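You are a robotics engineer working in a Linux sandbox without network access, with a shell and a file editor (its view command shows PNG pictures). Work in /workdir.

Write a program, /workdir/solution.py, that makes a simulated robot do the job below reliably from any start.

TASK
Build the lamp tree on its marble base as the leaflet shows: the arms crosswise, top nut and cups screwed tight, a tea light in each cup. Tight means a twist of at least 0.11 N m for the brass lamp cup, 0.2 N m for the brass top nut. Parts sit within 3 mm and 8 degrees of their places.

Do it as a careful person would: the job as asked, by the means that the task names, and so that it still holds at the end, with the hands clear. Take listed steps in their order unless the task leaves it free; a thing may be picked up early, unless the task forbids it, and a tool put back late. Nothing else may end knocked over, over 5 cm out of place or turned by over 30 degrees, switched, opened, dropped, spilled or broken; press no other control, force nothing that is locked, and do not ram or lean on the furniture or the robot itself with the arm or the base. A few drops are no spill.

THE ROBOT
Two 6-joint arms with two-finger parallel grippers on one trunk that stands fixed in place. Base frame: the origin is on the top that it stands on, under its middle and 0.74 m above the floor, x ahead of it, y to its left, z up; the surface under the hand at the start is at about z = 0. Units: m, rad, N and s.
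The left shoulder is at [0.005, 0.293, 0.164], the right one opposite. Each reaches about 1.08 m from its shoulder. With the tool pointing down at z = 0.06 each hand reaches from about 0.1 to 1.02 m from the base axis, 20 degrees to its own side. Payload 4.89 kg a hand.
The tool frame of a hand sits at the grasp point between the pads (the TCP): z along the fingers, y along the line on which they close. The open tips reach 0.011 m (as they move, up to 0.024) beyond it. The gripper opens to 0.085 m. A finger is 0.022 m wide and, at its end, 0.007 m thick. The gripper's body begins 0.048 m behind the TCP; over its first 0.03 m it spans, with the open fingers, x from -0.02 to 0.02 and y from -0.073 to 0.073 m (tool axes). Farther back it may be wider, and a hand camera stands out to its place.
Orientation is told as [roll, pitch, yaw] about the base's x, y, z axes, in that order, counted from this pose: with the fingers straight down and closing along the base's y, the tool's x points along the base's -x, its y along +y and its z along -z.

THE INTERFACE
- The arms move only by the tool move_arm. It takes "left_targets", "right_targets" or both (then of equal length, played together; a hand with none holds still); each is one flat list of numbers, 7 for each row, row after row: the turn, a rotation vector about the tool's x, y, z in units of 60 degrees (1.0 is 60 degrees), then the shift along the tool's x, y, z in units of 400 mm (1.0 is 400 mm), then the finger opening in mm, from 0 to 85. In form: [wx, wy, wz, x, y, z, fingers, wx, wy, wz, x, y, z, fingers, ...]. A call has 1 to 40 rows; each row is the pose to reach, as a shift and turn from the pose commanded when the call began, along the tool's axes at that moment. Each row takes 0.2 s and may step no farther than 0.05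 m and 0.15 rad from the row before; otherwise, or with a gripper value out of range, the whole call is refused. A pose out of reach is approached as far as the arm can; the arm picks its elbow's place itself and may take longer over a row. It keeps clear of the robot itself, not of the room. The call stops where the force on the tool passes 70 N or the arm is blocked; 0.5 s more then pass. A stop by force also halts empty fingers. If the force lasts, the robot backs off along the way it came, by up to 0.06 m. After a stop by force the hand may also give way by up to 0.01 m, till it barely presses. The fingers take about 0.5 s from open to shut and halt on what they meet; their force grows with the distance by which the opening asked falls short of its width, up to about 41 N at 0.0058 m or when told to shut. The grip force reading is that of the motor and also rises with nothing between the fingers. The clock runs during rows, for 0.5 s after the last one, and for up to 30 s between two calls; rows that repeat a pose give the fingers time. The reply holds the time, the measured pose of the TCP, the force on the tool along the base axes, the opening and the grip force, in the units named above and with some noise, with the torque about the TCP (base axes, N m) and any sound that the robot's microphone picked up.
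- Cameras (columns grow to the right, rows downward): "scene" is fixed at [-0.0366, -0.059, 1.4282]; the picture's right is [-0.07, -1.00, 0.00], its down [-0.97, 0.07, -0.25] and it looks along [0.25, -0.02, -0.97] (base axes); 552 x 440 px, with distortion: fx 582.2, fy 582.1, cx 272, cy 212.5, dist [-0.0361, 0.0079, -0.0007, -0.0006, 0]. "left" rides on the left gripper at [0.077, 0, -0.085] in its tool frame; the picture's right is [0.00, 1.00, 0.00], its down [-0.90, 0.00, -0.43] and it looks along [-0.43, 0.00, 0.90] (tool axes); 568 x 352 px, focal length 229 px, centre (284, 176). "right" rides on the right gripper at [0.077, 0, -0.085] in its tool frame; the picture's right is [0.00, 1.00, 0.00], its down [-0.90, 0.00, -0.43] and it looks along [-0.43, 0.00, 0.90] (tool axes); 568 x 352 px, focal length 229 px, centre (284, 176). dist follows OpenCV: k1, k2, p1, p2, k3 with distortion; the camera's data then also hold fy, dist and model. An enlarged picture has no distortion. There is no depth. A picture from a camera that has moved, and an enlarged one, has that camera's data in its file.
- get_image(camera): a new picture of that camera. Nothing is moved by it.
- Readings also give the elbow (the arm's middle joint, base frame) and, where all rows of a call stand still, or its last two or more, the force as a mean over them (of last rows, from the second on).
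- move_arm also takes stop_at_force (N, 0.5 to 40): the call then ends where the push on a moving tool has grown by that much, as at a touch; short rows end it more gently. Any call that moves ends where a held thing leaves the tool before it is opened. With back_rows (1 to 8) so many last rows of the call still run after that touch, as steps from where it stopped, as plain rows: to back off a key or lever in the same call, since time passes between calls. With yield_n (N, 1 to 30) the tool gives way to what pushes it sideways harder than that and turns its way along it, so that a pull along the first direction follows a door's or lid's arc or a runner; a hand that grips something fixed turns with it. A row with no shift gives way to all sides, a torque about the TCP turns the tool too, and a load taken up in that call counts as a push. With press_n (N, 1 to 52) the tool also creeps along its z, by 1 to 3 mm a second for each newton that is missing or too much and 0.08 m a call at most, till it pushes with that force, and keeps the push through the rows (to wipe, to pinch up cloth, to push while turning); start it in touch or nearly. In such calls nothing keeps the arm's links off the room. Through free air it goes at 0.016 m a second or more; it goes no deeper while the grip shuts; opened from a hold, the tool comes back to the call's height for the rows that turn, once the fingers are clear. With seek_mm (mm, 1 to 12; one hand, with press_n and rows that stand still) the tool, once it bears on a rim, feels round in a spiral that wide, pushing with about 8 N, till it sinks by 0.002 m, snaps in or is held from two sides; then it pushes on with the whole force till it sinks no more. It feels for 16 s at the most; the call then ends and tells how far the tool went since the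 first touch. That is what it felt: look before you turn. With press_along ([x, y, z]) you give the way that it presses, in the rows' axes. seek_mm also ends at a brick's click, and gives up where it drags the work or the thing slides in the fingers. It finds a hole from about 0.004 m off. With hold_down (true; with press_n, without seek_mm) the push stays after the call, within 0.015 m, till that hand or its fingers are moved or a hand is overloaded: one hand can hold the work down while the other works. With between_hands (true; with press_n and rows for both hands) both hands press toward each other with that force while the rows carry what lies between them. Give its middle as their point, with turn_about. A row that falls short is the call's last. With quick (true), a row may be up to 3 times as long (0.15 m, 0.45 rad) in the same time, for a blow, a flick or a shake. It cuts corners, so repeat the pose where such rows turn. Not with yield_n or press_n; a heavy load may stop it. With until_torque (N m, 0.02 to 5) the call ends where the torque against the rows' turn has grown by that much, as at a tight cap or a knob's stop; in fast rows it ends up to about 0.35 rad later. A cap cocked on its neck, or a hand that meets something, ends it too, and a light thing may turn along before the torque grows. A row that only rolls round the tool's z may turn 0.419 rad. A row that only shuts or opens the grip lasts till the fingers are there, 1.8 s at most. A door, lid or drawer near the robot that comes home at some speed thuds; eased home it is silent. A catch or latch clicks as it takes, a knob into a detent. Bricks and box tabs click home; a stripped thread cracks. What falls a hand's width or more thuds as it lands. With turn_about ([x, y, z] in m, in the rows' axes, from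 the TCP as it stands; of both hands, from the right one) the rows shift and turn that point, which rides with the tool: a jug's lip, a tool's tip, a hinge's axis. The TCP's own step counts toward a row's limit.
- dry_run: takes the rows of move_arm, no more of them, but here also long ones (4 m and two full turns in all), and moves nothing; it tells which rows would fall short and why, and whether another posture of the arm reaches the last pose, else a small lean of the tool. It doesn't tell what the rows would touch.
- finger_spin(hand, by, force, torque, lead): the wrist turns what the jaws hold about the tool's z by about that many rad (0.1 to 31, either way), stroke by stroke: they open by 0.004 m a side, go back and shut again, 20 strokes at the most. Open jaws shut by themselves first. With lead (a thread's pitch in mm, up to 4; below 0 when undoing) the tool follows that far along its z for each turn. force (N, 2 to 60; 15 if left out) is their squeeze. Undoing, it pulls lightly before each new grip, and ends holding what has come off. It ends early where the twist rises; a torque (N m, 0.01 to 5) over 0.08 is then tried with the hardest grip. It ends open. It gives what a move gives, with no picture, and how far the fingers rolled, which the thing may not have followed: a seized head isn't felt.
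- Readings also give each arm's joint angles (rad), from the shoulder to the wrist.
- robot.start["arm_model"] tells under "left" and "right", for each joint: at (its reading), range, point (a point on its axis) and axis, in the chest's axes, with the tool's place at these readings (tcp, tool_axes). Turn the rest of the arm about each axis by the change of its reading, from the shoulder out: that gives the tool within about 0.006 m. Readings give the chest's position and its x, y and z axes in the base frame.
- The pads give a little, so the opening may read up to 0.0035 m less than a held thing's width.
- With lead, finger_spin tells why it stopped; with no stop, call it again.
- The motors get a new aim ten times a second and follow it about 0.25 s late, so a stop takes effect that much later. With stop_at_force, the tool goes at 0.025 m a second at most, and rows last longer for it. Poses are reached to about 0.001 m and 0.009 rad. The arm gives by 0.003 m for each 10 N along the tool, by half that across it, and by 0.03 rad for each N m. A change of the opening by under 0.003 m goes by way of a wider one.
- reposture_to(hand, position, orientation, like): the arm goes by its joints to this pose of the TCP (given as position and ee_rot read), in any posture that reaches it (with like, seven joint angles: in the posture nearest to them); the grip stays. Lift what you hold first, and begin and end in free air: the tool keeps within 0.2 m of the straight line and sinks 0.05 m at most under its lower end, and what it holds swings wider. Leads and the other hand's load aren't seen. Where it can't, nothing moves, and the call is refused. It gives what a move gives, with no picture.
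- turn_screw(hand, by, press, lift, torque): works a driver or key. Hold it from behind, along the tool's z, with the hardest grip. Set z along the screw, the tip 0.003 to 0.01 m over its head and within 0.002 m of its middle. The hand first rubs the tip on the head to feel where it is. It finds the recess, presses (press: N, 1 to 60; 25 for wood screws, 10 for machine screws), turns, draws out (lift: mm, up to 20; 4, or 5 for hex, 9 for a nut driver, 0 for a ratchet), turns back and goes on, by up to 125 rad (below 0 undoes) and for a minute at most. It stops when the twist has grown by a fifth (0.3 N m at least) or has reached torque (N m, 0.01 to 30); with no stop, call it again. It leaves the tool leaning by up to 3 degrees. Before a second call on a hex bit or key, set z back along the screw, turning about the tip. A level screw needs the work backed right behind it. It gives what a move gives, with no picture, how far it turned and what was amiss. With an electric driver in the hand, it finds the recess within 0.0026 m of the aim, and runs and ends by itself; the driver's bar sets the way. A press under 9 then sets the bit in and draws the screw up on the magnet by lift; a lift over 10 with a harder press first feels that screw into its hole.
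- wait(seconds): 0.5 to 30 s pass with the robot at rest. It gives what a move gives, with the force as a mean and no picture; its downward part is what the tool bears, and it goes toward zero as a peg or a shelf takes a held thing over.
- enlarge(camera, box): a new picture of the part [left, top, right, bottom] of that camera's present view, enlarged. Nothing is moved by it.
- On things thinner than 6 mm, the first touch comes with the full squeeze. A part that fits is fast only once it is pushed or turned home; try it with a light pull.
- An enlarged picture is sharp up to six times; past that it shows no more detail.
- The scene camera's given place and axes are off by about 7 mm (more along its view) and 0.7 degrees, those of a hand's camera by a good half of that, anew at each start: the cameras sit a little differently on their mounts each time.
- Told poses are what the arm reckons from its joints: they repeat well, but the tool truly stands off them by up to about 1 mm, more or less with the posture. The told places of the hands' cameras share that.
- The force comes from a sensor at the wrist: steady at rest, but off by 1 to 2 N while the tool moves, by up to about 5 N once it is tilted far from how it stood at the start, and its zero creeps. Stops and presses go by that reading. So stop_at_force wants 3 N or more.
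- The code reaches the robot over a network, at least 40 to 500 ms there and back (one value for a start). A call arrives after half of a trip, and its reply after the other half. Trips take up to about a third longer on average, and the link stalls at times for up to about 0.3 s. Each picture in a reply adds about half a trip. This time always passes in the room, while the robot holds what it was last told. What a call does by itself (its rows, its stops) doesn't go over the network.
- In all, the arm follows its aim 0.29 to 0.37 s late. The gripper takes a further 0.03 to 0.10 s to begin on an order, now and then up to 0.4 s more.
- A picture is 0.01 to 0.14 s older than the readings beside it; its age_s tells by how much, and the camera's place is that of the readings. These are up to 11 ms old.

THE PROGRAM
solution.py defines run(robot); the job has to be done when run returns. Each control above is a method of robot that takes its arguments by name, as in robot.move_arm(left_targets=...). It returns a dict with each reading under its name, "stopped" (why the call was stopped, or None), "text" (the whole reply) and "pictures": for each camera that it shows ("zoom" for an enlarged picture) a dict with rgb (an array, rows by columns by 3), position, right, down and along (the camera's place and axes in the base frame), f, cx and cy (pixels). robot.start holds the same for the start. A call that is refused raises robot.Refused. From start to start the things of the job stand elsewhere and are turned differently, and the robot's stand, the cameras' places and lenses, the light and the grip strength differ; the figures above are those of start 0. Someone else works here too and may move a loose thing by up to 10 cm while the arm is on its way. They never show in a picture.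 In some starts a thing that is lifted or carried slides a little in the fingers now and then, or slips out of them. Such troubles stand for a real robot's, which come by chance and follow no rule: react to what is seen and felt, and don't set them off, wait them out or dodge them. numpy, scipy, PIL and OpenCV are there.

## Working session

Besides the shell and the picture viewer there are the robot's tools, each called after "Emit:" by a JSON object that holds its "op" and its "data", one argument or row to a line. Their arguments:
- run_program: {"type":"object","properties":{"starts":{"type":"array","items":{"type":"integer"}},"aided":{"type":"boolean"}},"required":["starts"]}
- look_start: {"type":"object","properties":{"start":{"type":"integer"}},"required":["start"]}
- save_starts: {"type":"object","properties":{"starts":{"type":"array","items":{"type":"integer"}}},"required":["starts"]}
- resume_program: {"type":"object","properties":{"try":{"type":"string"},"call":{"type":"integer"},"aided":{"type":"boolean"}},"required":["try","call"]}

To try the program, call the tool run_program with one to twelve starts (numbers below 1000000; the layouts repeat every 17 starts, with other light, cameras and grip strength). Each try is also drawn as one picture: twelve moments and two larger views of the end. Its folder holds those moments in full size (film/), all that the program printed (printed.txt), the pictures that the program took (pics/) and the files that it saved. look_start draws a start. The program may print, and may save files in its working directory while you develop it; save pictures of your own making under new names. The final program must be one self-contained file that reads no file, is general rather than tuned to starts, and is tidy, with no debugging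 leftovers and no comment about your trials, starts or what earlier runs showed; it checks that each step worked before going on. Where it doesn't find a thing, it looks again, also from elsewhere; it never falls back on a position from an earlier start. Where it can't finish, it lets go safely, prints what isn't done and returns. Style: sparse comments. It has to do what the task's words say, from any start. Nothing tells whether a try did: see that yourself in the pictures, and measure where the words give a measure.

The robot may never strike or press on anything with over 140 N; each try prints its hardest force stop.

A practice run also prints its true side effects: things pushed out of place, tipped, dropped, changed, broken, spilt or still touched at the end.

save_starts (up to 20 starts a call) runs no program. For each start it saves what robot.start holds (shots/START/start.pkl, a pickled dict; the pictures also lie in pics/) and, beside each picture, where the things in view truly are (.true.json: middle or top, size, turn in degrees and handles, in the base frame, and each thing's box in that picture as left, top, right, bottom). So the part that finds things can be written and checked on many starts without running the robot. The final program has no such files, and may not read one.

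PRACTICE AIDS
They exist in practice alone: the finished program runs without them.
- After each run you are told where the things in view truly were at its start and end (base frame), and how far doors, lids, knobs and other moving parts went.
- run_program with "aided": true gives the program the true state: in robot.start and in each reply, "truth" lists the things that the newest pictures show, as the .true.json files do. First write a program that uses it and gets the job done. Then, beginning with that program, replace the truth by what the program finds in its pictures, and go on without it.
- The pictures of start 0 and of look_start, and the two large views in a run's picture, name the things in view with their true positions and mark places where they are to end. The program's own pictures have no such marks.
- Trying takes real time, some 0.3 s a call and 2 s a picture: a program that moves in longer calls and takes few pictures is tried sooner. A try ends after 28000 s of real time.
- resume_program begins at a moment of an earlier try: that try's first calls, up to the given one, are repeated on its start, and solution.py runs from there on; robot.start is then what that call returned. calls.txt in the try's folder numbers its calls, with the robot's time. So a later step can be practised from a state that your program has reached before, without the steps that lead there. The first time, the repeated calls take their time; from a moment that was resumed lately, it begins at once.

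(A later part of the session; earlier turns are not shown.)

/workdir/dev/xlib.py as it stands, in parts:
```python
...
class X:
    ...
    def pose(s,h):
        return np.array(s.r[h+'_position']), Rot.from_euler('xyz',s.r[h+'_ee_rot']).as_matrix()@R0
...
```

View /tmp/a.png

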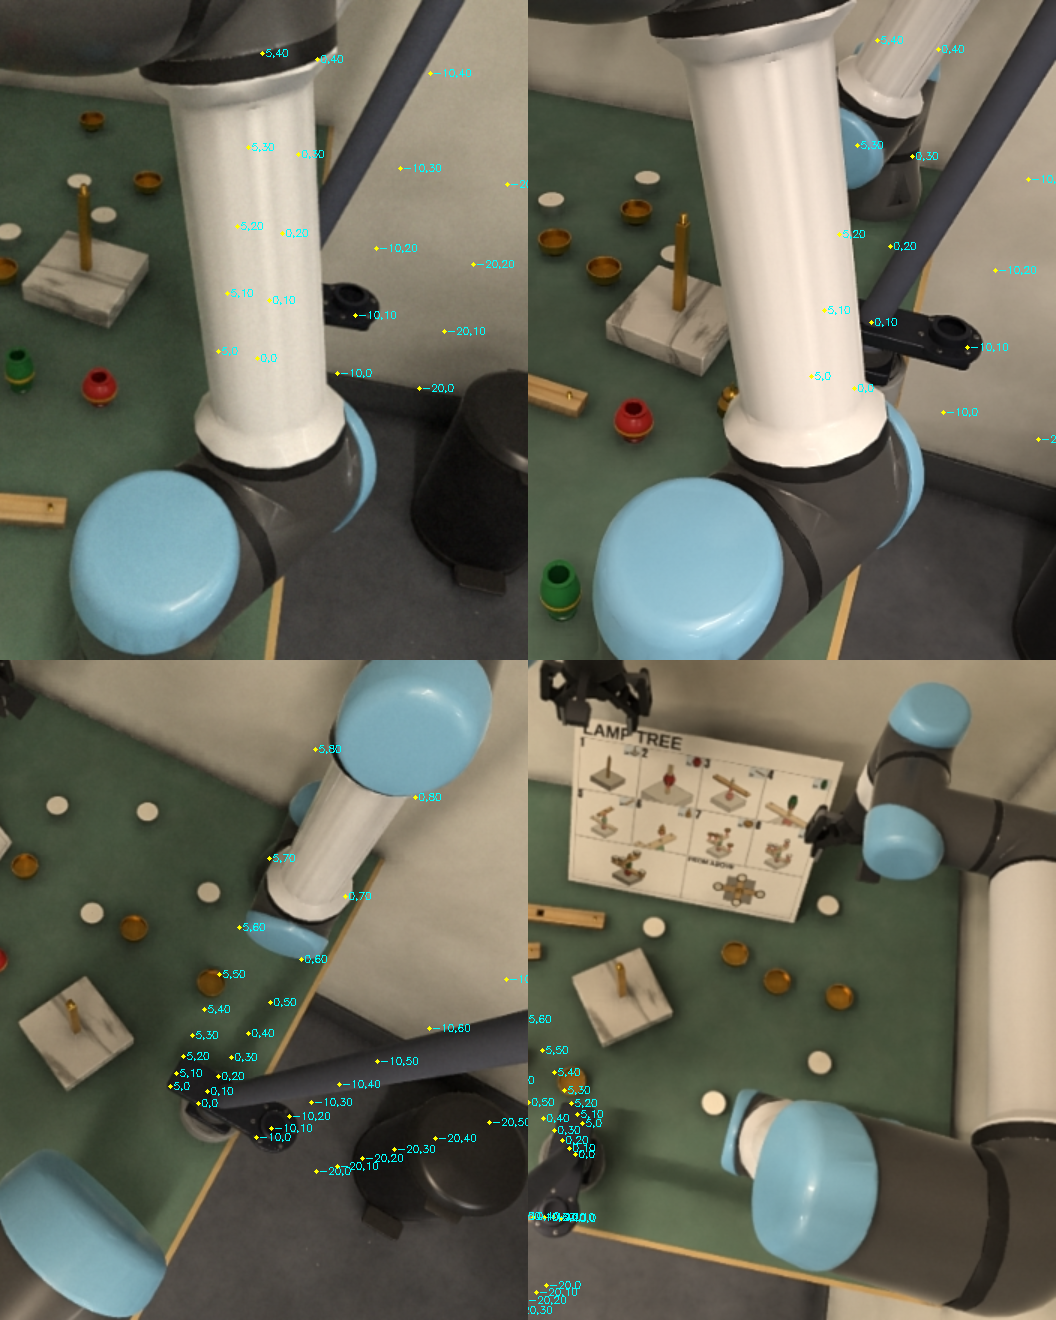

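```bash
mkdir -p /workdir/src && cd /workdir/src && cat > a_head.py <<'EOF'
"""Builds the lamp tree: red bead, long arm, green bead, short arm, top nut, four cups, four tea lights."""
from collections import namedtuple

import cv2
import numpy as np
from scipy import ndimage
from scipy.spatial.transform import Rotation

UP = np.array([0.0, 0.0, 1.0])
DOWNWARD = np.diag([-1.0, 1.0, -1.0])
MIRROR = np.array([1.0, -1.0, 1.0])


class Trouble(Exception):
    """A step did not work out."""


def turn(vector):
    return Rotation.from_rotvec(vector).as_matrix()


def turn_vector(matrix):
    return Rotation.from_matrix(matrix).as_rotvec()


def about_z(angle):
    return turn(np.multiply.outer(angle, UP))


def wrap(angle, period=2 * np.pi):
    return (angle + period / 2) % period - period / 2


def unit(v):
    return v / np.maximum(np.linalg.norm(v, axis=-1, keepdims=True), 1e-12)


def heading(frame):
    return np.arctan2(frame[1, 0], frame[0, 0])


def tool_frame(yaw, tilt):
    """A negative tilt leans the hand away from its camera, which brings the camera over the fingers."""
    return about_z(yaw) @ turn(np.multiply.outer(tilt, [0.0, -1.0, 0.0])) @ DOWNWARD


def yaw_and_tilt(frame):
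    yaw = np.arctan2(-frame[0, 1], frame[1, 1])
    ahead = frame[:2, 2] @ [np.cos(yaw), np.sin(yaw)]
    return yaw, np.arctan2(ahead, -frame[2, 2])
EOF
cat > b_body.py <<'EOF'


# ---------------------------------------------------------------- the robot's body

SHOULDER_OUT, FOREARM_OUT, WRIST_OUT = 0.138, 0.007, 0.134
UPPER_ARM, FOREARM, WRIST_LINK, TOOL_LENGTH = 0.425, 0.392, 0.1, 0.242
CAMERA_AT = np.array([0.077, 0.0, -0.085])
MAST = np.array([[0, 0, 0.02, 0.055], [0, 0, 0.06, 0.05], [0.025, 0, 0.1, 0.045], [-0.04, 0, 0.1, 0.045],
                 [-0.09, 0, 0.1, 0.045]] + [[-0.28 * h, 0, 0.11 + h, 0.03] for h in np.arange(0.03, 1.0, 0.035)])


def fingertip(opening):
    """How far the fingertips reach beyond the TCP."""
    return np.sqrt(0.057 ** 2 - (opening / 2 - 0.0055) ** 2) - 0.0323


def hand_balls(opening):
    """Balls (x, y, z, radius) in the tool frame that cover the gripper and its camera."""
    tip, half = fingertip(opening), opening / 2
    balls = [[0, 0, -0.135, 0.043], [0, 0, -0.1, 0.043], [-0.032, 0, -0.088, 0.022],
             [0.052, 0, -0.103, 0.012], [0.083, 0, -0.098, 0.024], [0, 0, -0.068, 0.023]]
    for s in (-1, 1):
        balls += [[0, s * 0.028, -0.07, 0.024], [0, s * 0.054, -0.066, 0.022],
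                  [0, s * (half / 2 + 0.037), tip / 2 - 0.056, 0.018],
                  [0, s * (half + 0.004), tip - 0.05, 0.015], [0, s * (half + 0.02), tip - 0.052, 0.015]]
        balls += [[x, s * (half + 0.004 + 0.1 * back), tip - back, 0.006 + 0.05 * back]
                  for x in (-0.006, 0.006) for back in (0.006, 0.018, 0.03)]
    return np.array(balls)


class Arm:
    """Kinematics of one arm, elbow up and wrist outward; the left arm mirrors the right."""

    def __init__(self, name, start):
        model = start["arm_model"][name]
        self.name = name
        self.flip = MIRROR if name == "left" else np.ones(3)
        self.shoulder = (np.array(model["point"][0]) + [0, 0, start["chest position"][2]]) * self.flip
        self.limits = np.delete(np.array(model["range"]), 2, axis=0)

    def solve(self, place, frame):
        """Joint angles for tool poses; NaN where a pose is out of reach or near a limit."""
        frame = frame * self.flip[:, None] * self.flip
        x, z = frame[..., 0], frame[..., 2]
        wrist = place * self.flip - TOOL_LENGTH * z - self.shoulder
        with np.errstate(invalid="ignore"):
            reach = np.sqrt(wrist[..., 0] ** 2 + wrist[..., 1] ** 2 - WRIST_OUT ** 2)
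            pan = np.arctan2(wrist[..., 1], wrist[..., 0]) - np.arctan2(WRIST_OUT, reach)
            ahead, inward = self._plane(pan)
            bend = np.arccos(np.sum(z * inward, -1))
            pitch = np.arctan2(-np.sum(z * ahead, -1), -z[..., 2])
            link = np.cos(pitch)[..., None] * ahead - np.sin(pitch)[..., None] * UP
            a, b = reach - WRIST_LINK * np.cos(pitch), wrist[..., 2] + WRIST_LINK * np.sin(pitch)
            elbow = np.arccos((a * a + b * b - UPPER_ARM ** 2 - FOREARM ** 2) / (2 * UPPER_ARM * FOREARM))
            lift = np.arctan2(a, b) - np.arctan2(FOREARM * np.sin(elbow), UPPER_ARM + FOREARM * np.cos(elbow))
            roll = np.arctan2(-np.sum(x * np.cross(z, link), -1), -np.sum(x * link, -1))
            q = np.stack([pan, lift, elbow, lift + elbow - pitch, bend, roll], -1)
            good = ((q > self.limits[:, 0] + 0.06) & (q < self.limits[:, 1] - 0.06)).all(-1)
            good &= (reach > 0.08) & (elbow > 0.25) & (np.sin(bend) > 0.35)
        return np.where(good[..., None], q, np.nan)

    @staticmethod
    def _plane(pan):
        c, s, zero = np.cos(pan), np.sin(pan), np.zeros_like(pan)
        return np.stack([c, s, zero], -1), np.stack([-s, c, zero], -1)

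    def link_balls(self, q):
        """Centres (poses, balls, 3) and radii of balls that cover the links, from the foot to the wrist."""
        ahead, inward = self._plane(q[:, 0])

        def slanted(angle):
            return np.sin(angle)[:, None] * ahead + np.cos(angle)[:, None] * UP

        upper, fore = slanted(q[:, 1]), slanted(q[:, 1] + q[:, 2])
        pitch = q[:, 1] + q[:, 2] - q[:, 3]
        link = slanted(pitch + np.pi / 2)
        tool = np.cos(q[:, 4:5]) * inward - np.sin(q[:, 4:5]) * slanted(pitch)
        shoulder = self.shoulder + 0 * ahead
        elbow = shoulder + UPPER_ARM * upper
        knuckle = elbow + FOREARM * fore
        wrist = knuckle + WRIST_OUT * inward
        balls = [(shoulder + h * UP, r) for h, r in ((-0.15, 0.078), (-0.1, 0.066), (-0.05, 0.064), (0.01, 0.068))]
        balls += [(shoulder + d * inward, r) for d, r in ((0.06, 0.063), (0.11, 0.064), (0.15, 0.07))]
        balls += [(shoulder + SHOULDER_OUT * inward + d * upper, 0.056) for d in np.linspace(0.07, 0.355, 7)]
        balls += [(elbow + d * inward, r) for d, r in ((0.15, 0.07), (0.09, 0.064), (0.03, 0.063))]
        balls += [(elbow + FOREARM_OUT * inward + d * fore, r)
                  for d, r in zip(np.linspace(0.04, 0.35, 9), [0.054, 0.048] + [0.043] * 7)]
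        balls += [(knuckle + d * inward, r) for d, r in ((-0.01, 0.048), (0.04, 0.043), (0.085, 0.043))]
        balls += [(wrist + d * link, r) for d, r in ((-0.017, 0.048), (0.025, 0.043), (0.06, 0.043))]
        balls += [(wrist + WRIST_LINK * link + d * tool, r) for d, r in ((-0.017, 0.048), (0.03, 0.043), (0.07, 0.043))]
        return np.stack([c for c, _ in balls], 1) * self.flip, np.array([r for _, r in balls])
EOF
cd ../dev; cat > load.py <<'EOF'
import glob,os,pickle,json
_src=''.join(open(f).read() for f in sorted(glob.glob('/workdir/src/[a-y]_*.py')))
open('/tmp/_all.py','w').write(_src)
exec(compile(_src,'/tmp/_all.py','exec'),globals())
np.set_printoptions(precision=4,suppress=True,linewidth=160)
def start(s): return pickle.load(open(f'/workdir/shots/{s}/start.pkl','rb'))
def rpose(r,h): return np.array(r[h+'_position']), Rotation.from_euler('xyz',r[h+'_ee_rot']).as_matrix()@DOWNWARD
def proj(pc,X):
    q=np.asarray(X,float)-pc['position']; z=q@pc['along']; x=(q@pc['right'])/z; y=(q@pc['down'])/z
    if 'dist' in pc:
        k=pc['dist']; r2=x*x+y*y; s=1+k[0]*r2+k[1]*r2*r2; x,y=x*s,y*s
    return np.stack([pc['f']*x+pc['cx'],pc['f']*y+pc['cy']],-1),z
EOF
cat > t3.py <<'EOF'
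from load import *
for s in range(17):
    st=start(s); out=[]
    for h in ('left','right'):
        p,R=rpose(st,h); pc=st['pictures'][h]
        a=Arm(h,st); q=a.solve(p,R)
        out+=[R.T@(pc['position']-p),R.T@pc['along'],pc['f'],pc['rgb'].shape[:2],np.abs(q-np.delete(st[h+'_joint angles'],2)).max().round(3)]
    print(s,*out)
def draw(pc,r,hands,sc=1.5):
    im=cv2.resize(pc['rgb'],None,fx=sc,fy=sc); im=np.clip((im/255.)**0.6*255,0,255).astype(np.uint8)
    for h in hands:
        p,R=rpose(r,h); a=Arm(h,start(0)); C,rad=a.link_balls(np.delete(r[h+'_joint angles'],2)[None]); hb=hand_balls(r[h+'_grip_width'])
        C=np.vstack([C[0],p+hb[:,:3]@R.T,MAST[:,:3]]); rad=np.r_[rad,hb[:,3],MAST[:,3]]
        uv,z=proj(pc,C)
        for u,zz,rr in zip(uv,z,rad):
            if zz>0.05 and np.abs(u).max()<3000: cv2.circle(im,tuple(((u+.5)*sc).astype(int)),int(rr*pc['f']/zz*sc),(255,255,0),1)
    return im
st=start(0); a=draw(st['pictures']['scene'],st,['left','right']); st=start(12); b=draw(st['pictures']['scene'],st,['left','right'])
log=pickle.load(open('../runs/004_start0/log.pkl','rb'))
c=draw(log[1]['pic'],log[1]['read'],['left'],828/568); d=draw(log[3]['pic'],log[3]['read'],['left'],828/568)
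cv2.imwrite('/tmp/a.png',np.vstack([np.hstack([a,b]),np.hstack([c,d])])[:,:,::-1])
EOF
python3 t3.py
```

```text
0 [ 0.0769  0.0003 -0.0855] [-0.4301 -0.0005  0.9028] 229.2 (352, 568) 0.001 [ 0.0766 -0.0003 -0.0843] [-0.4309  0.0007  0.9024] 229.2 (352, 568) 0.002
1 [ 0.0775 -0.0002 -0.0853] [-0.4312 -0.0006  0.9023] 229.2 (352, 568) 0.001 [ 0.0762  0.0003 -0.0842] [-0.4308 -0.0021  0.9024] 229.2 (352, 568) 0.001
2 [ 0.077  -0.0005 -0.0857] [-0.4301  0.0011  0.9028] 229.2 (352, 568) 0.001 [ 0.0771  0.0002 -0.0843] [-0.4295  0.0015  0.9031] 229.2 (352, 568) 0.001
3 [ 0.0765  0.0005 -0.0854] [-0.4293  0.0005  0.9032] 229.2 (352, 568) 0.001 [ 0.077  -0.001  -0.0845] [-0.4291  0.0009  0.9033] 229.2 (352, 568) 0.002
4 [ 0.0765 -0.0004 -0.0855] [-0.4296  0.0009  0.903 ] 229.2 (352, 568) 0.003 [ 0.0771  0.0005 -0.0845] [-0.4295 -0.0002  0.9031] 229.2 (352, 568) 0.002
5 [ 0.0762  0.0001 -0.0856] [-0.4306  0.      0.9026] 229.2 (352, 568) 0.001 [ 0.0768 -0.0005 -0.0843] [-0.4305  0.0002  0.9026] 229.2 (352, 568) 0.002
6 [ 0.0773 -0.0003 -0.0855] [-0.4295  0.0018  0.9031] 229.2 (352, 568) 0.001 [ 0.0785  0.0002 -0.0836] [-0.4292  0.0029  0.9033] 229.2 (352, 568) 0.001
7 [ 0.0772 -0.0003 -0.0853] [-0.4296  0.0002  0.903 ] 229.2 (352, 568) 0.001 [ 0.0766  0.0003 -0.0844] [-0.4297  0.      0.903 ] 229.2 (352, 568) 0.001
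8 [ 0.0771 -0.0004 -0.0856] [-0.43    0.0011  0.9029] 229.2 (352, 568) 0.0 [ 0.0772  0.0004 -0.0844] [-0.4295  0.0016  0.903 ] 229.2 (352, 568) 0.002
9 [ 0.0766  0.0005 -0.0856] [-0.4295 -0.0013  0.9031] 229.2 (352, 568) 0.002 [ 0.076  -0.0007 -0.0847] [-0.4289 -0.0004  0.9034] 229.2 (352, 568) 0.002
10 [ 0.0766  0.0002 -0.0855] [-0.4318  0.      0.902 ] 229.2 (352, 568) 0.001 [ 0.0767 -0.0005 -0.0845] [-0.4321 -0.0006  0.9019] 229.2 (352, 568) 0.001
11 [ 0.0768  0.0002 -0.0849] [-0.4313  0.0001  0.9022] 229.2 (352, 568) 0.001 [ 0.0768 -0.0004 -0.0843] [-0.4302  0.002   0.9027] 229.2 (352, 568) 0.002
12 [ 0.077  -0.0005 -0.0853] [-0.4299 -0.0004  0.9029] 229.2 (352, 568) 0.001 [ 0.0771  0.0004 -0.0844] [-0.4298  0.0001  0.9029] 229.2 (352, 568) 0.001
13 [ 0.0764  0.0001 -0.0853] [-0.4295  0.0002  0.9031] 229.2 (352, 568) 0.001 [ 0.077   0.     -0.0843] [-0.4292 -0.0005  0.9032] 229.2 (352, 568) 0.001
14 [ 0.0763  0.0005 -0.0855] [-0.4282 -0.0008  0.9037] 229.2 (352, 568) 0.001 [ 0.0769 -0.0005 -0.0845] [-0.4297 -0.0007  0.903 ] 229.2 (352, 568) 0.003
15 [ 0.0774  0.0005 -0.0854] [-0.4312  0.0005  0.9023] 229.2 (352, 568) 0.001 [ 0.0762  0.0001 -0.0847] [-0.43    0.0025  0.9029] 229.2 (352, 568) 0.002
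16 [ 0.0773 -0.0003 -0.0854] [-0.4282 -0.0002  0.9037] 229.2 (352, 568) 0.001 [ 0.0767  0.0007 -0.0843] [-0.4284  0.0007  0.9036] 229.2 (352, 568) 0.001
```

View /tmp/a.png

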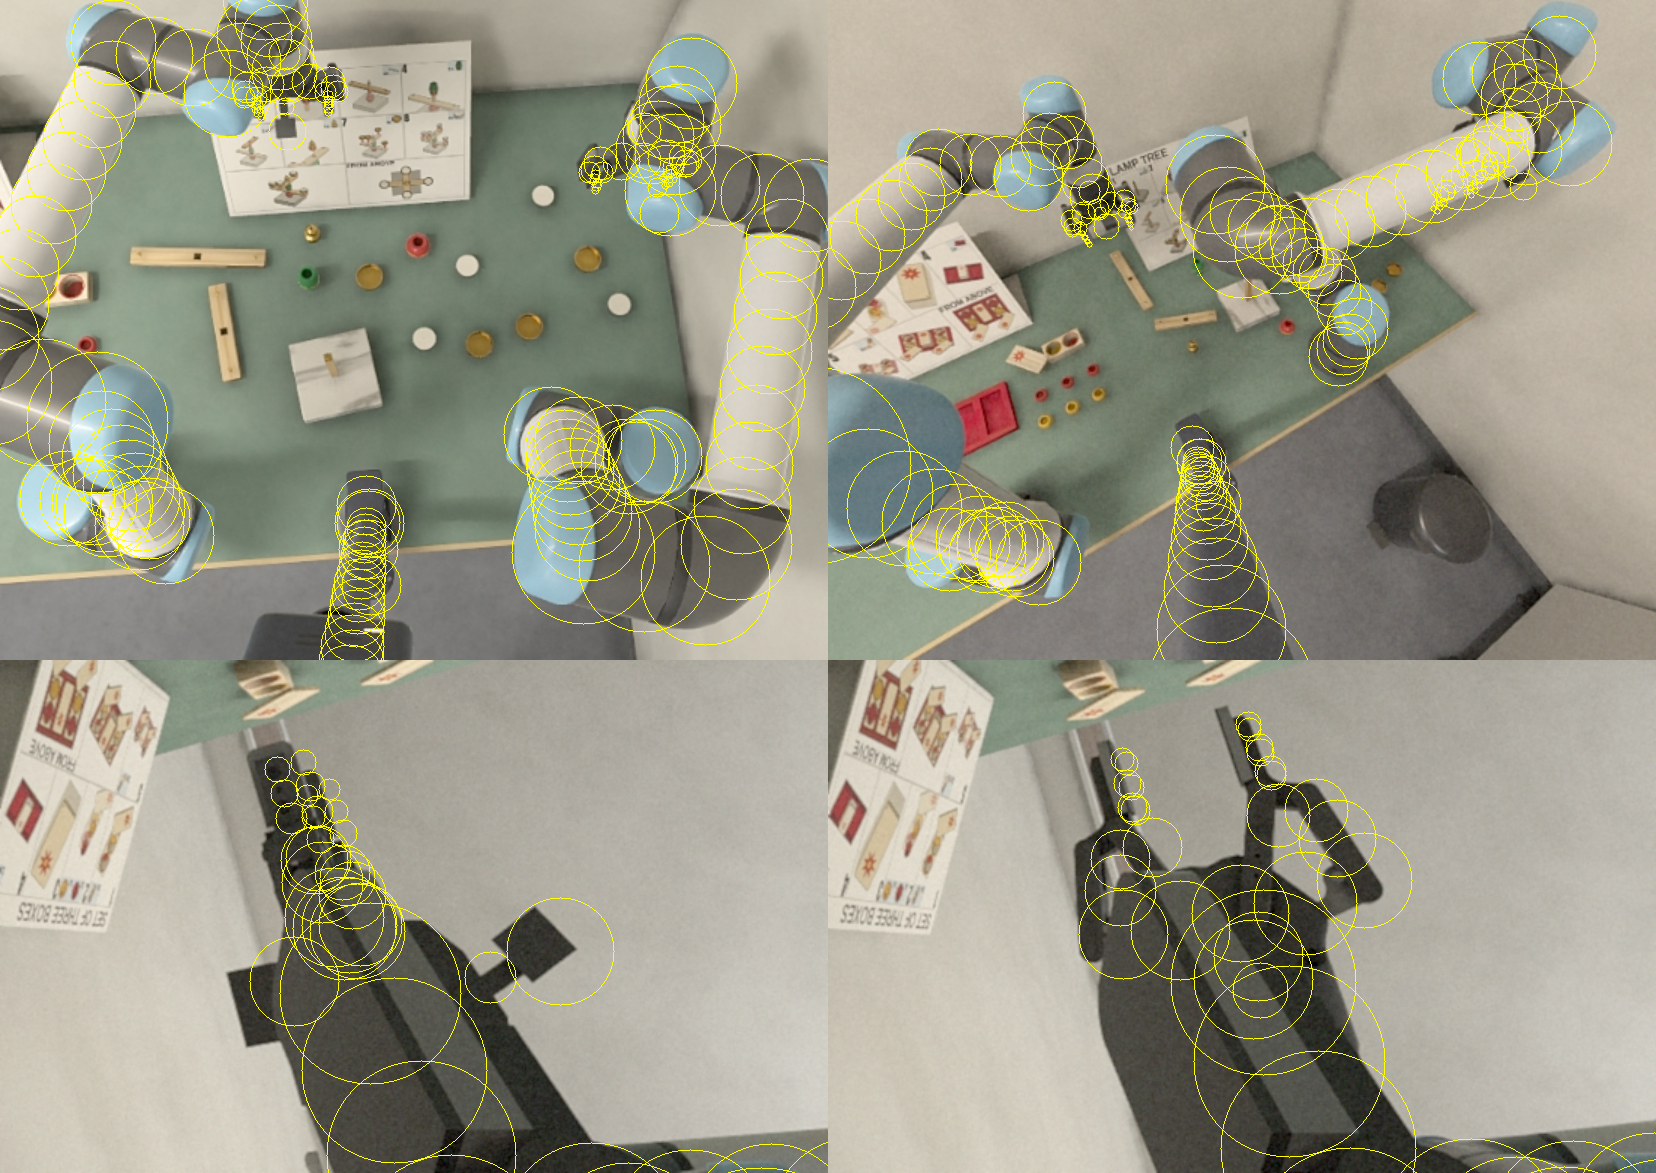

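```bash
cd /workdir/src && sed -i 's/((-0.01, 0.048), (0.04, 0.043), (0.085, 0.043))/((-0.015, 0.05), (0.04, 0.043), (0.085, 0.043))/' b_body.py && cat > c_parts.py <<'EOF'


# ---------------------------------------------------------------- the parts (origin at the middle of the foot)

SLAB_HALF, SLAB_TOP, POST_HALF, POST_TOP, TIP_TOP = 0.065, 0.030, 0.006, 0.154, 0.168
BAR_HALF, BAR_TOP, STUD_TOP, STUD_INSET = 0.015, 0.014, 0.023, 0.016
BAR_REACH = {"long arm": 0.116, "short arm": 0.084}
CUP_FLOOR = 0.013

# Round parts: (radius, height) from the foot to the top.
PROFILE = {
    "red bead": [(0.0135, 0), (0.0135, 0.004), (0.018, 0.009), (0.021, 0.02), (0.018, 0.031), (0.0135, 0.036), (0.0135, 0.04)],
    "green bead": [(0.0135, 0), (0.0135, 0.004), (0.016, 0.012), (0.018, 0.0275), (0.016, 0.043), (0.0135, 0.051), (0.0135, 0.055)],
    "top nut": [(0.0135, 0), (0.0135, 0.014), (0.01, 0.02), (0.0105, 0.028), (0.003, 0.037), (0.0015, 0.046)],
    "cup": [(0.012, 0), (0.012, 0.008), (0.023, 0.011), (0.023, 0.023)],
    "tea light": [(0.019, 0), (0.019, 0.015)],
}
WIDTH = {kind: 2 * max(r for r, _ in profile) for kind, profile in PROFILE.items()}
WIDTH.update({kind: 2 * BAR_HALF for kind in BAR_REACH})
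HEIGHT = {kind: profile[-1][1] for kind, profile in PROFILE.items()}
HEIGHT.update({kind: BAR_TOP for kind in BAR_REACH}, base=TIP_TOP)


def prism(middle, half=(0, 0), yaw=0.0, radius=0.0, low=0.0, high=0.0, slope=0.0):
    """An upright obstacle with rounded corners; with a slope it rises as a wedge along its x."""
    return [middle[0], middle[1], yaw, half[0], half[1], radius, low, high, slope]


class Part:
    def __init__(self, kind, place, frame=np.eye(3)):
        self.kind, self.place, self.frame = kind, np.array(place, float), np.array(frame, float)
        self.fitted = False

    @property
    def upright(self):
        return self.frame[2, 2] > 0.95

    def at(self, points):
        return self.place + np.asarray(points, float) @ self.frame.T

    def balls(self):
        """Balls (x, y, z, radius) in the part's own frame that cover it."""
        if self.kind in BAR_REACH:
            end = BAR_REACH[self.kind] - 0.009
            return np.array([[x, y, 0.009, 0.012] for x in np.linspace(-end, end, 15) for y in (-0.006, 0.006)])
        radius, height = WIDTH[self.kind] / 2, HEIGHT[self.kind]
        if height > 1.2 * radius:
            return np.array([[0, 0, z, radius] for z in (0.75 * radius, height - 0.75 * radius)])
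        ring = np.arange(8) * np.pi / 4
        return np.array([[(radius - 0.01) * np.cos(a), (radius - 0.01) * np.sin(a), height / 2, 0.012] for a in ring])

    def prisms(self):
        z, yaw = self.place[2], heading(self.frame)
        if self.kind == "base":
            return [prism(self.place, (SLAB_HALF, SLAB_HALF), yaw, high=z + SLAB_TOP),
                    prism(self.place, (POST_HALF, POST_HALF), yaw, high=z + TIP_TOP)]
        middle = self.at([0, 0, HEIGHT[self.kind] / 2])
        if self.kind in BAR_REACH:
            return [prism(middle, (BAR_REACH[self.kind], BAR_HALF), yaw, low=middle[2] - 0.008, high=middle[2] + 0.016)]
        half = max(HEIGHT[self.kind], 0.021) / 2 if self.upright else max(HEIGHT[self.kind], WIDTH[self.kind]) / 2
        radius = WIDTH[self.kind] / 2 if self.upright else half
        return [prism(middle, radius=radius, low=middle[2] - half, high=middle[2] + half)]
EOF
cat > d_plan.py <<'EOF'


# ---------------------------------------------------------------- clearance and routes
# A pose is (x, y, z, yaw, tilt).

def gap_to_prisms(points, prisms):
    x, y, yaw, half_x, half_y, radius, low, high, slope = prisms.T.astype(np.float32)
    dx, dy, z = points[..., 0:1] - x, points[..., 1:2] - y, points[..., 2:3]
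    u, v = dx * np.cos(yaw) + dy * np.sin(yaw), dy * np.cos(yaw) - dx * np.sin(yaw)
    flat = np.hypot(np.maximum(abs(u) - half_x, 0), np.maximum(abs(v) - half_y, 0)) - radius
    gap = np.hypot(np.maximum(flat, 0), np.maximum(np.maximum(low - z, z - high), 0))
    over_wedge = np.where(slope > 0, (z - slope * (u + half_x)) / np.hypot(1, slope), 0)
    return np.maximum(gap, over_wedge).min(-1)


def gap_to_balls(points, centres, radii):
    centres = centres.astype(np.float32)
    squares = (points ** 2).sum(-1)[..., None] + (centres ** 2).sum(-1)[..., None, :]
    squares -= 2 * points @ np.swapaxes(centres, -1, -2)
    return (np.sqrt(np.maximum(squares, 0)) - radii.astype(np.float32)).min(-1)


def between(a, b, step=0.015, angle=0.06):
    """Evenly spaced poses after a, up to and including b."""
    a, b = np.asarray(a, float), np.asarray(b, float)
    count = np.ceil(max(np.linalg.norm(b[:3] - a[:3]) / step, np.linalg.norm(b[3:] - a[3:]) / angle, 1))
    return a + np.outer(np.arange(1, count + 1) / count, b - a)


class Space:
    """What one arm, with given balls at its tool, has to keep clear of."""

    LINK_MARGIN = 0.01

    def __init__(self, arm, tool_balls, prisms, balls, bounds):
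        self.arm, self.tool_balls, self.balls, self.bounds = arm, tool_balls, balls, bounds
        self.prisms = np.array(prisms or [prism((9, 9))])

    def slack(self, poses):
        """The least clearance of each pose; -1 where it is out of reach."""
        poses = np.atleast_2d(poses)
        if len(poses) > 300:
            return np.concatenate([self.slack(poses[i:i + 300]) for i in range(0, len(poses), 300)])
        frames = tool_frame(poses[:, 3], poses[:, 4])
        q = self.arm.solve(poses[:, :3], frames)
        reached = ~np.isnan(q[:, 0])
        result = np.full(len(poses), -1.0)
        if not reached.any():
            return result
        links, link_radii = self.arm.link_balls(q[reached])
        tool = poses[reached, None, :3] + self.tool_balls[:, :3] @ np.swapaxes(frames[reached], 1, 2)
        foot, trunk, wrist = 4, 17, 29
        points = np.concatenate([links[:, foot:], tool], 1).astype(np.float32)
        radii = np.concatenate([link_radii[foot:] + self.LINK_MARGIN, self.tool_balls[:, 3]])
        gap = np.minimum(gap_to_prisms(points, self.prisms), gap_to_balls(points, self.balls[:, :3], self.balls[:, 3]))
        right, left, back = self.bounds
        gap = np.minimum.reduce([gap, points[..., 1] - right, left - points[..., 1], back - points[..., 0]])
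        gap = np.minimum(gap, points[..., 2] + np.where(radii < 0.013, 0.015, 0))
        outer = slice(wrist - foot, None)
        gap[:, outer] = np.minimum(gap[:, outer], gap_to_balls(points[:, outer], links[:, :trunk], link_radii[:trunk]))
        hand = slice(len(link_radii) - foot, None)
        gap[:, hand] = np.minimum(gap[:, hand], gap_to_balls(points[:, hand], links[:, :wrist], link_radii[:wrist]))
        result[reached] = (gap - radii).min(1)
        return result

    def route(self, start, goal, wanted=0.018):
        """Corner poses of a clear way from start to goal, or None."""
        start, goal = np.array(start, float), np.array(goal, float)
        first, last = self.slack([start, goal])
        if last < min(0, first) - 0.002 or last == -1:
            return None
        short = wrap(goal[3] - start[3])
        goals = [np.r_[goal[:3], start[3] + way, goal[4]] for way in (short, short - np.copysign(2 * np.pi, short))]
        rolls = [self.arm.solve(p[:3], tool_frame(*p[3:]))[5] for p in (start, goal)]
        way = -(rolls[1] - rolls[0]) * self.arm.flip[1]
        goal = min(goals, key=lambda g: abs(g[3] - start[3] - way))

        def clear(a, b):
            poses = between(a, b)
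            need = np.minimum.reduce([np.full(len(poses), wanted)] + [
                slack - 0.002 + 0.12 * np.linalg.norm(poses[:, :3] - end[:3], axis=1)
                for slack, end in ((first, start), (last, goal))])
            return bool((self.slack(poses) >= np.maximum(need, -0.5)).all())

        def lifted(pose, z):
            return np.r_[pose[:2], max(pose[2], z), pose[3:]]

        for z in (0, 0.1, 0.15, 0.2, 0.25, 0.3, 0.36):
            corners = [start, lifted(start, z), lifted(goal, z), goal]
            if all(clear(a, b) for a, b in zip(corners, corners[1:])):
                return shorten(corners, clear)
        corners = search_route(start, goal, clear)
        return shorten(corners, clear) if corners else None


def shorten(corners, clear):
    kept, i = [], 0
    while i < len(corners) - 1:
        i = next(j for j in range(len(corners) - 1, i, -1) if j == i + 1 or clear(corners[i], corners[j]))
        kept.append(corners[i])
    return kept


def search_route(start, goal, clear):
    """Grows a random tree from either end until the two meet."""
    random = np.random.default_rng(0)
    scale = np.array([1, 1, 1, 0.12, 0.25])
    low = np.minimum(start, goal) - [0.15, 0.15, 0, 0.7, 0.3]
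    high = np.maximum(start, goal) + [0.15, 0.15, 0.2, 0.7, 0.3]
    trees = [[[start]], [[goal]]]

    def nearest(tree, pose):
        return min(tree, key=lambda branch: np.linalg.norm((branch[-1] - pose) * scale))

    for attempt in range(1500):
        grown, other = trees[attempt % 2], trees[1 - attempt % 2]
        aim = random.uniform(low, high)
        branch = nearest(grown, aim)
        step = aim - branch[-1]
        tip = branch[-1] + step * min(1, 0.1 / np.linalg.norm(step * scale))
        if clear(branch[-1], tip):
            grown.append(branch + [tip])
            meeting = nearest(other, tip)
            if clear(tip, meeting[-1]):
                corners = grown[-1] + meeting[::-1]
                return corners[::-1] if attempt % 2 else corners
    return None
EOF
cd ../dev; cat > t4.py <<'EOF'
from load import *
log=pickle.load(open('../runs/003_start0/log.pkl','rb'))
for l in log:
    p,R=rpose(l['read'],l['hand']); pc=l['pic']
    print(l['hand'],l['tag'],R.T@(pc['position']-p),R.T@pc['along'],R.T@pc['right'],pc['f'],pc['age_s'])
st=start(0)
for h in ('left','right'):
    a=Arm(h,st); p,R=rpose(st,h)
    print(a.solve(p,tool_frame(0,0)),a.solve(p,tool_frame(0.3,0)), yaw_and_tilt(tool_frame(2.5,-0.6)), len(a.link_balls(a.solve(p,R)[None])[1]))
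EOF
python3 t4.py
```

```text
left red [ 0.0765  0.0003 -0.0852] [-0.4296  0.0006  0.9029] [ 0.0012  1.     -0.0001] 229.2 0.112
left red [ 0.0763  0.0003 -0.0852] [-0.4295  0.0005  0.903 ] [0.0012 1.     0.0001] 1169.5 0.099
left green [ 0.0764  0.0003 -0.0853] [-0.4307 -0.0002  0.9025] [0.0002 1.     0.0002] 1058.6 0.108
left nut [ 0.0762  0.0003 -0.0854] [-0.4287 -0.0013  0.9035] [-0.0009  1.      0.0009] 1173.1 0.098
left post [ 0.0764  0.0003 -0.0853] [-0.4307  0.0006  0.9024] [ 0.0008  0.9999 -0.0003] 229.2 0.104
left post [ 0.0764  0.0003 -0.0853] [-0.4307  0.0007  0.9025] [ 0.0008  0.9999 -0.0004] 1367.7 0.124
left  [ 0.0763  0.0003 -0.0854] [-0.4307  0.0007  0.9025] [ 0.0007  1.     -0.0005] 333.0 0.122
left posttop [ 0.0777  0.0003 -0.0852] [-0.4313 -0.0001  0.9022] [0.001  0.9999 0.0006] 229.2 0.103
left posttop [ 0.0779  0.0002 -0.0851] [-0.4317 -0.0001  0.9021] [0.001  0.9999 0.0006] 1367.7 0.111
left hole [ 0.0776  0.0003 -0.0851] [-0.4321  0.0003  0.9018] [ 0.0003  1.     -0.0001] 229.2 0.125
left hole [ 0.0777  0.0003 -0.085 ] [-0.433   0.0005  0.9014] [ 0.0003  1.0001 -0.0003] 1367.7 0.113
left stud [ 0.0765 -0.0004 -0.0851] [-0.4296  0.0029  0.903 ] [ 0.0007  1.     -0.0029] 229.2 0.096
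left stud [ 0.0764 -0.0004 -0.0852] [-0.4293  0.0037  0.9032] [ 0.0012  1.     -0.0036] 1367.7 0.127
right cup [ 0.0768 -0.0005 -0.0843] [-0.43    0.0007  0.9028] [ 0.0004  1.     -0.0005] 1367.7 0.117
right cuptop [ 0.0765 -0.0004 -0.0836] [-0.4317  0.0003  0.902 ] [0.0009 0.9999 0.0002] 1204.4 0.101
right tea [ 0.0769 -0.0004 -0.0845] [-0.4311  0.001   0.9023] [ 0.0011  1.     -0.0005] 1367.7 0.121
right  [ 0.0773  0.0005 -0.0845] [-0.4302 -0.0009  0.9027] [-0.0011  1.      0.0005] 229.2 0.117
[0.4091 0.2605 1.3138 1.5743 1.5708 0.4091] [0.4091 0.2605 1.3138 1.5743 1.5708 0.7091] (np.float64(2.5), np.float64(-0.6)) 35
[-0.2961 -0.4047  1.8694  1.4646  1.5708 -0.2961] [-0.2961 -0.4047  1.8694  1.4646  1.5708 -0.5961] (np.float64(2.5), np.float64(-0.6)) 35
```

```bash
cd /workdir/src && cat > g_rig.py <<'EOF'


# ---------------------------------------------------------------- moving and feeling

class Rig:
    """The robot's controls in terms of poses, with the newest readings."""

    def __init__(self, robot):
        self.robot, self.reading = robot, robot.start
        self.arms = {hand: Arm(hand, robot.start) for hand in ("left", "right")}
        self.asked = {hand: 0.085 for hand in self.arms}

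    def tool(self, hand):
        frame = Rotation.from_euler("xyz", self.reading[hand + "_ee_rot"]).as_matrix() @ DOWNWARD
        return np.array(self.reading[hand + "_position"]), frame

    def pose(self, hand):
        place, frame = self.tool(hand)
        return np.r_[place, yaw_and_tilt(frame)]

    def width(self, hand):
        return self.reading[hand + "_grip_width"]

    def force(self, hand):
        return np.array(self.reading[hand + "_ft_force"])

    def balls(self, hand):
        centres, radii = self.arms[hand].link_balls(np.delete(self.reading[hand + "_joint angles"], 2)[None])
        place, frame = self.tool(hand)
        tool = hand_balls(self.width(hand))
        return np.vstack([np.c_[centres[0], radii], np.c_[place + tool[:, :3] @ frame.T, tool[:, 3]]])

    def send(self, hand, steps, **options):
        """Plays rows of (turn, shift) in the tool's axes; tells why they stopped, or None."""
        rows = [[*np.divide(spin, np.pi / 3), *np.divide(shift, 0.4), 1000 * self.asked[hand]] for spin, shift in steps]
        self.reading = self.robot.move_arm(**{hand + "_targets": np.ravel(rows).tolist()}, **options)
        return self.reading["stopped"]

    def follow(self, hand, places, frames, **options):
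        for i in range(0, len(places), 20):
            place, frame = self.tool(hand)
            steps = [(turn_vector(frame.T @ f), frame.T @ (p - place)) for p, f in zip(places[i:i + 20], frames[i:i + 20])]
            stopped = self.send(hand, steps, **options)
            if stopped:
                return stopped
        return None

    def go(self, hand, goal, step=0.04, **options):
        """Moves straight to a pose; the yaw goes the way that the goal's number says."""
        poses = between(self.pose(hand), goal, step, 0.13)
        return self.follow(hand, poses[:, :3], tool_frame(poses[:, 3], poses[:, 4]), **options)

    def shift(self, hand, offset, spin=(0, 0, 0), step=0.02, **options):
        """Shifts and turns the tool, both given in the base frame."""
        frame = self.tool(hand)[1]
        count = int(np.ceil(max(np.linalg.norm(offset) / step, np.linalg.norm(spin) / 0.1, 1)))
        count = min(count, 40)
        shares = np.arange(1, count + 1) / count
        return self.send(hand, [(s * frame.T @ spin, s * frame.T @ offset) for s in shares], **options)

    def grip(self, hand, opening):
        self.asked[hand] = opening
        self.send(hand, [(np.zeros(3), np.zeros(3))])

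    def wait(self, seconds=0.5):
        self.reading = self.robot.wait(seconds=seconds)
EOF
cd ../dev && cat > e3.py <<'EOF'

def run(robot):
    import pickle
    rig=Rig(robot)
    def B(h,tag):
        r=rig.reading
        print(f"{tag:14s} t{r['clock']}",r[h+'_position'],r[h+'_ee_rot'],'F',r[h+'_ft_force'],'T',r[h+'_ft_torque'],'w',r[h+'_grip_width'],r[h+'_grasp_force'],'q6',r[h+'_joint angles'][6])
        for l in r['text'].split('\n'):
            if not l.startswith(('left','right','chest','clock','stops so')): print('    >>',l)
    names={'marble lamp base':'base','long lamp arm':'long arm','short lamp arm':'short arm','brass top nut':'top nut','brass lamp cup':'cup'}
    parts=[Part(names.get(t['name'],t['name']),[*t['centre'][:2],0],about_z(np.radians(t['yaw']))) for t in robot.start['truth'] if 'leaflet' not in t['name']]
    get=lambda k:[p for p in parts if p.kind==k and not p.fitted][0]
    fixed=[prism((0.635,0),(0.097,0.21),high=0.27,slope=1.4),prism((0.35,0.6),(0.12,0.17),high=0.04)]
    def space(h,opening,load=None,ignore=()):
        tb=hand_balls(opening)
        if load is not None: tb=np.vstack([tb,load])
        o='left' if h=='right' else 'right'
        return Space(rig.arms[h],tb,fixed+[q for p in parts if p not in ignore for q in p.prisms()],np.vstack([MAST,rig.balls(o)]),(-0.55,0.9,0.75))
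    def travel(h,goal,sp):
        cs=sp.route(rig.pose(h),goal); assert cs is not None,(goal,sp.slack(goal))
        for a,b in zip(cs,cs[1:]+[None]) :
            now=rig.pose(h); prev=cs[-1]
        prev=None
        for c in cs:
            now=rig.pose(h); c=c.copy()
            if prev is not None: c[3]+=round((now[3]-prev)/(2*np.pi))*2*np.pi
            prev=c[3]-(round((now[3]-prev)/(2*np.pi))*2*np.pi if prev is not None else 0)
            s=rig.go(h,c)
            if s: B(h,'STOP')
        g=np.array(goal,float); g[3]=rig.pose(h)[3]+wrap(g[3]-rig.pose(h)[3]); rig.go(h,g)
    def truth(h,k):
        r=robot.get_image(camera=h)
        print('    truth',[(t['name'],t['centre'],t['yaw'],t['tilt']) for t in r['truth'] if k in t['name']])
    base=get('base'); byaw=heading(base.frame)
    def transfer(h,part,tilt,off,seat,yaws_pick,yaws_place,top,spin=False):
        # off: part foot in the un-tilted hand frame (ahead, up) from the TCP
        def pose(place,yaw): return np.r_[place-about_z(yaw)@[off[0],0,off[1]],yaw,tilt]
        op=min(0.085,WIDTH[part.kind]+0.02)
        sp=space(h,op,ignore=[part])
        sc=[min(0.02,sp.slack([pose(part.place+UP*z,y) for z in (0,0.03,0.06)]).min()) for y in yaws_pick]
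        y=yaws_pick[int(np.argmax(np.array(sc)-0.001*np.abs(wrap(np.array(yaws_pick)))))]; print(part.kind,'pick',y,max(sc))
        rig.grip(h,op); travel(h,pose(part.place+UP*0.06,y),space(h,op)); 
        rig.shift(h,-UP*0.06); B(h,'down'); robot.get_image(camera=h)
        rig.grip(h,0); B(h,'shut')
        p,R=rig.tool(h); b=part.balls(); load=np.c_[(part.at(b[:,:3])-p)@R,b[:,3]]
        rig.shift(h,UP*0.06); B(h,'lifted')
        sp=space(h,op,ignore=[part])
        sc=[min(0.02,sp.slack([pose(np.r_[seat[:2],z],y+d) for z in (seat[2],(seat[2]+top)/2,top+0.025) for d in (np.linspace(-1.7,1.7,9) if spin else [0])]).min()) for y in yaws_place]
        y=yaws_place[int(np.argmax(np.array(sc)-0.001*np.abs(wrap(np.array(yaws_place)))))]; print('   place',y,max(sc))
        travel(h,pose(np.r_[seat[:2],top+0.025],y),space(h,WIDTH[part.kind],load,[part])); B(h,'over'); truth(h,part.kind.split()[0])
        rig.shift(h,-UP*(top+0.025-seat[2]+0.004),step=0.005,stop_at_force=5); B(h,'touch'); print('   foot z',rig.pose(h)[2]+off[1]); truth(h,part.kind.split()[0])
        part.place=np.array(seat); part.frame=about_z(y); part.fitted=True
    def release(h,part,up):
        rig.grip(h,WIDTH[part.kind]+0.012); B(h,'open'); rig.shift(h,UP*up); B(h,'up'); truth(h,part.kind.split()[0])
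    Y=np.arange(-3.0,3.1,0.25)
    travel('right',[0.36,-0.29,0.55,0,0],space('right',0.085)); B('right','parked')
    h='left'
    t=-0.95; p=get('red bead'); transfer(h,p,t,(0.014*np.sin(t),-0.014*np.cos(t)-0.02),base.at([0,0,0.03]),Y,Y,0.168); release(h,p,0.16)
    p=get('long arm'); transfer(h,p,0,(0.045,-0.0262),base.at([0,0,0.07]),heading(p.frame)+np.array([0,np.pi]),byaw+np.arange(4)*np.pi/2,0.168); release(h,p,0.12); lg=p
    t=-0.69; p=get('green bead'); transfer(h,p,t,(0.01*np.sin(t),-0.01*np.cos(t)-0.0275),base.at([0,0,0.084]),Y,Y,0.168); release(h,p,0.1)
    p=get('short arm'); transfer(h,p,0,(0,-0.0262),base.at([0,0,0.139]),heading(p.frame)+np.array([0,np.pi]),heading(lg.frame)+np.array([1,3])*np.pi/2,0.168); release(h,p,0.05); sh=p
    p=get('top nut'); transfer(h,p,0,(0,-0.027),base.at([0,0,0.153]),Y,Y,0.168,True)
    rig.send(h,[(np.zeros(3),np.zeros(3))]*5,press_n=8,seek_mm=3); B(h,'seek'); truth(h,'nut')
    for k in range(3):
        rig.reading=robot.finger_spin(hand=h,by=20,force=20,torque=0.3,lead=1.25); B(h,'spin'); truth(h,'nut')
        if 'twist' in rig.reading['text']: break
    release(h,p,0.06)
    travel('left',[0.36,0.29,0.55,0,0],space('left',0.085)); h='right'
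    p=[q for q in parts if q.kind=='cup' and q.place[1]>-0.05][0]; transfer(h,p,0,(0,-0.03),lg.at([0.1,0,0.014]),Y,Y,0.093+0.02,True)
    rig.send(h,[(np.zeros(3),np.zeros(3))]*5,press_n=8,seek_mm=3); B(h,'seek'); truth(h,'cup')
    for k in range(3):
        rig.reading=robot.finger_spin(hand=h,by=20,force=20,torque=0.17,lead=1.0); B(h,'spin'); truth(h,'cup')
        if 'twist' in rig.reading['text']: break
    release(h,p,0.1); cup=p
    p=[q for q in parts if q.kind=='tea light' and q.place[1]>-0.12][0]; transfer(h,p,0,(0,-0.033),cup.at([0,0,0.013]),Y,Y,0.107); release(h,p,0.1)
EOF
cat > mk.sh <<'EOF'
#!/bin/bash
cat /workdir/src/[a-y]_*.py "$@" > /workdir/solution.py
EOF
chmod +x mk.sh; ./mk.sh e3.py
```

```text
(no output)
```

Emit:
{"op": "run_program", "data": {
  "starts": [0],
  "aided": true
}}

```text
start 0: the program ran to its end; ended at 420 s after 134 calls; force stops 0; side effects: none; picture: runs/005_start0/film.png
truly, at the start (base frame, m): marble lamp base middle [0.24, 0.041, 0.084], turned 9.0 degrees; red bead middle [0.455, -0.113, 0.02], turned -78.0 degrees; long lamp arm middle [0.466, 0.266, 0.012], turned -96.0 degrees; tea light middle [0.325, -0.443, 0.009], turned -79.0 degrees; tea light middle [0.291, -0.11, 0.009], turned -174.0 degrees; green bead middle [0.407, 0.076, 0.028], turned 136.0 degrees; short lamp arm middle [0.33, 0.224, 0.012], turned 8.0 degrees; tea light middle [0.531, -0.337, 0.009], turned 42.0 degrees; tea light middle [0.413, -0.194, 0.009], turned 24.0 degrees; brass lamp cup middle [0.408, -0.399, 0.012], turned 79.0 degrees; brass lamp cup middle [0.273, -0.2, 0.012], turned 55.0 degrees; brass lamp cup middle [0.297, -0.286, 0.012], turned 93.0 degrees; brass lamp cup middle [0.404,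 -0.026, 0.012], turned 145.0 degrees; brass top nut middle [0.493, 0.067, 0.023], turned -28.0 degrees; lamp tree leaflet middle [0.635, 0.0, 0.133], turned -90.0 degrees
truly, at the end (base frame, m): marble lamp base middle [0.241, 0.042, 0.084], turned 6.0 degrees; red bead middle [0.241, 0.042, 0.052], turned 14.0 degrees; long lamp arm middle [0.241, 0.041, 0.083], turned 6.0 degrees; tea light middle [0.325, -0.443, 0.009], turned -79.0 degrees; tea light middle [0.342, 0.051, 0.109], turned 98.0 degrees; green bead middle [0.241, 0.042, 0.114], turned 180.0 degrees; short lamp arm middle [0.241, 0.042, 0.153], turned -84.0 degrees; tea light middle [0.531, -0.337, 0.009], turned 42.0 degrees; tea light middle [0.413, -0.194, 0.009], turned 24.0 degrees; brass lamp cup middle [0.408, -0.399, 0.012], turned 79.0 degrees; brass lamp cup middle [0.273, -0.2, 0.012], turned 55.0 degrees; brass lamp cup middle [0.297, -0.286, 0.012], turned 93.0 degrees; brass lamp cup middle [0.341, 0.051, 0.099], turned 6.0 degrees; brass top nut middle [0.241, 0.042, 0.18], turned -52.0 degrees; lamp tree leaflet middle [0.635, 0.0, 0.133], turned -90.0 degrees
for
    truth [('brass lamp cup', [0.408, -0.399, 0.012], 79.0, 0), ('brass lamp cup', [0.273, -0.2, 0.012], 55.0, 0), ('brass lamp cup', [0.297, -0.286, 0.012], 93.0, 0), ('brass lamp cup', [0.341, 0.051, 0.099], 6.0, 0)]
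open           t395.3 [0.3404, 0.0531, 0.1181] [-0.012, 0.007, 1.564] F [0.2, -0.2, 0.5] T [0.03, 0.04, -0.01] w 0.0584 0.0 q6 -0.768
up             t397.1 [0.3401, 0.0528, 0.2183] [-0.012, 0.005, 1.564] F [0.2, 0.0, 0.0] T [0.0, 0.03, -0.01] w 0.0584 0.0 q6 -0.768
    truth [('brass lamp cup', [0.408, -0.399, 0.012], 79.0, 0), ('brass lamp cup', [0.273, -0.2, 0.012], 55.0, 0), ('brass lamp cup', [0.297, -0.286, 0.012], 93.0, 0), ('brass lamp cup', [0.341, 0.051, 0.099], 6.0, 0)]
tea light pick 1.25 0.02
down           t403.8 [0.2913, -0.1104, 0.0324] [0.001, 0.0, 1.248] F [0.4, 0.0, 0.3] T [0.0, 0.06, 0.01] w 0.0584 0.2 q6 -0.674
shut           t405.9 [0.2913, -0.1104, 0.0328] [0.0, 0.0, 1.248] F [0.0, -0.3, 0.5] T [0.04, 0.0, 0.0] w 0.038 40.4 q6 -0.674
lifted         t407.3 [0.2912, -0.1105, 0.0933] [0.0, 0.0, 1.248] F [0.3, 0.0, -0.1] T [-0.01, 0.06, -0.01] w 0.038 40.9 q6 -0.674
   place -0.25 0.008250013467669487
over           t413.9 [0.3387, 0.0569, 0.1651] [-0.002, -0.002, -0.255] F [0.3, -0.1, 0.3] T [0.01, 0.04, 0.0] w 0.038 41.1 q6 1.054
    truth [('tea light', [0.325, -0.443, 0.009], -79.0, 0), ('tea light', [0.339, 0.057, 0.141], 100.0, 0), ('tea light', [0.531, -0.337, 0.009], 42.0, 0), ('tea light', [0.413, -0.194, 0.009], 24.0, 0)]
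touch          t416.1 [0.3393, 0.0569, 0.143] [-0.002, -0.002, -0.255] F [0.4, 0.1, 1.8] T [0.06, -0.04, 0.01] w 0.038 40.7 q6 1.052
    >> stopped in row 7 (right hand): the force on the tool changed by as much as was asked; the commanded pose now lies on the row's line, as far along as the tool got
   foot z 0.10999999999999999
    truth [('tea light', [0.325, -0.443, 0.009], -79.0, 0), ('tea light', [0.339, 0.057, 0.119], 100.0, 0), ('tea light', [0.531, -0.337, 0.009], 42.0, 0), ('tea light', [0.413, -0.194, 0.009], 24.0, 0)]
open           t417.5 [0.3393, 0.0569, 0.143] [-0.002, -0.002, -0.255] F [0.1, -0.2, 0.2] T [0.03, 0.03, 0.01] w 0.0504 0.1 q6 1.052
up             t419.4 [0.339, 0.0565, 0.243] [-0.002, -0.002, -0.255] F [-0.3, -0.3, 0.0] T [0.04, -0.05, -0.01] w 0.0504 0.0 q6 1.052
    truth [('tea light', [0.325, -0.443, 0.009], -79.0, 0), ('tea light', [0.342, 0.051, 0.109], 98.0, 0), ('tea light', [0.531, -0.337, 0.009], 42.0, 0), ('tea light', [0.413, -0.194, 0.009], 24.0, 0)]
```

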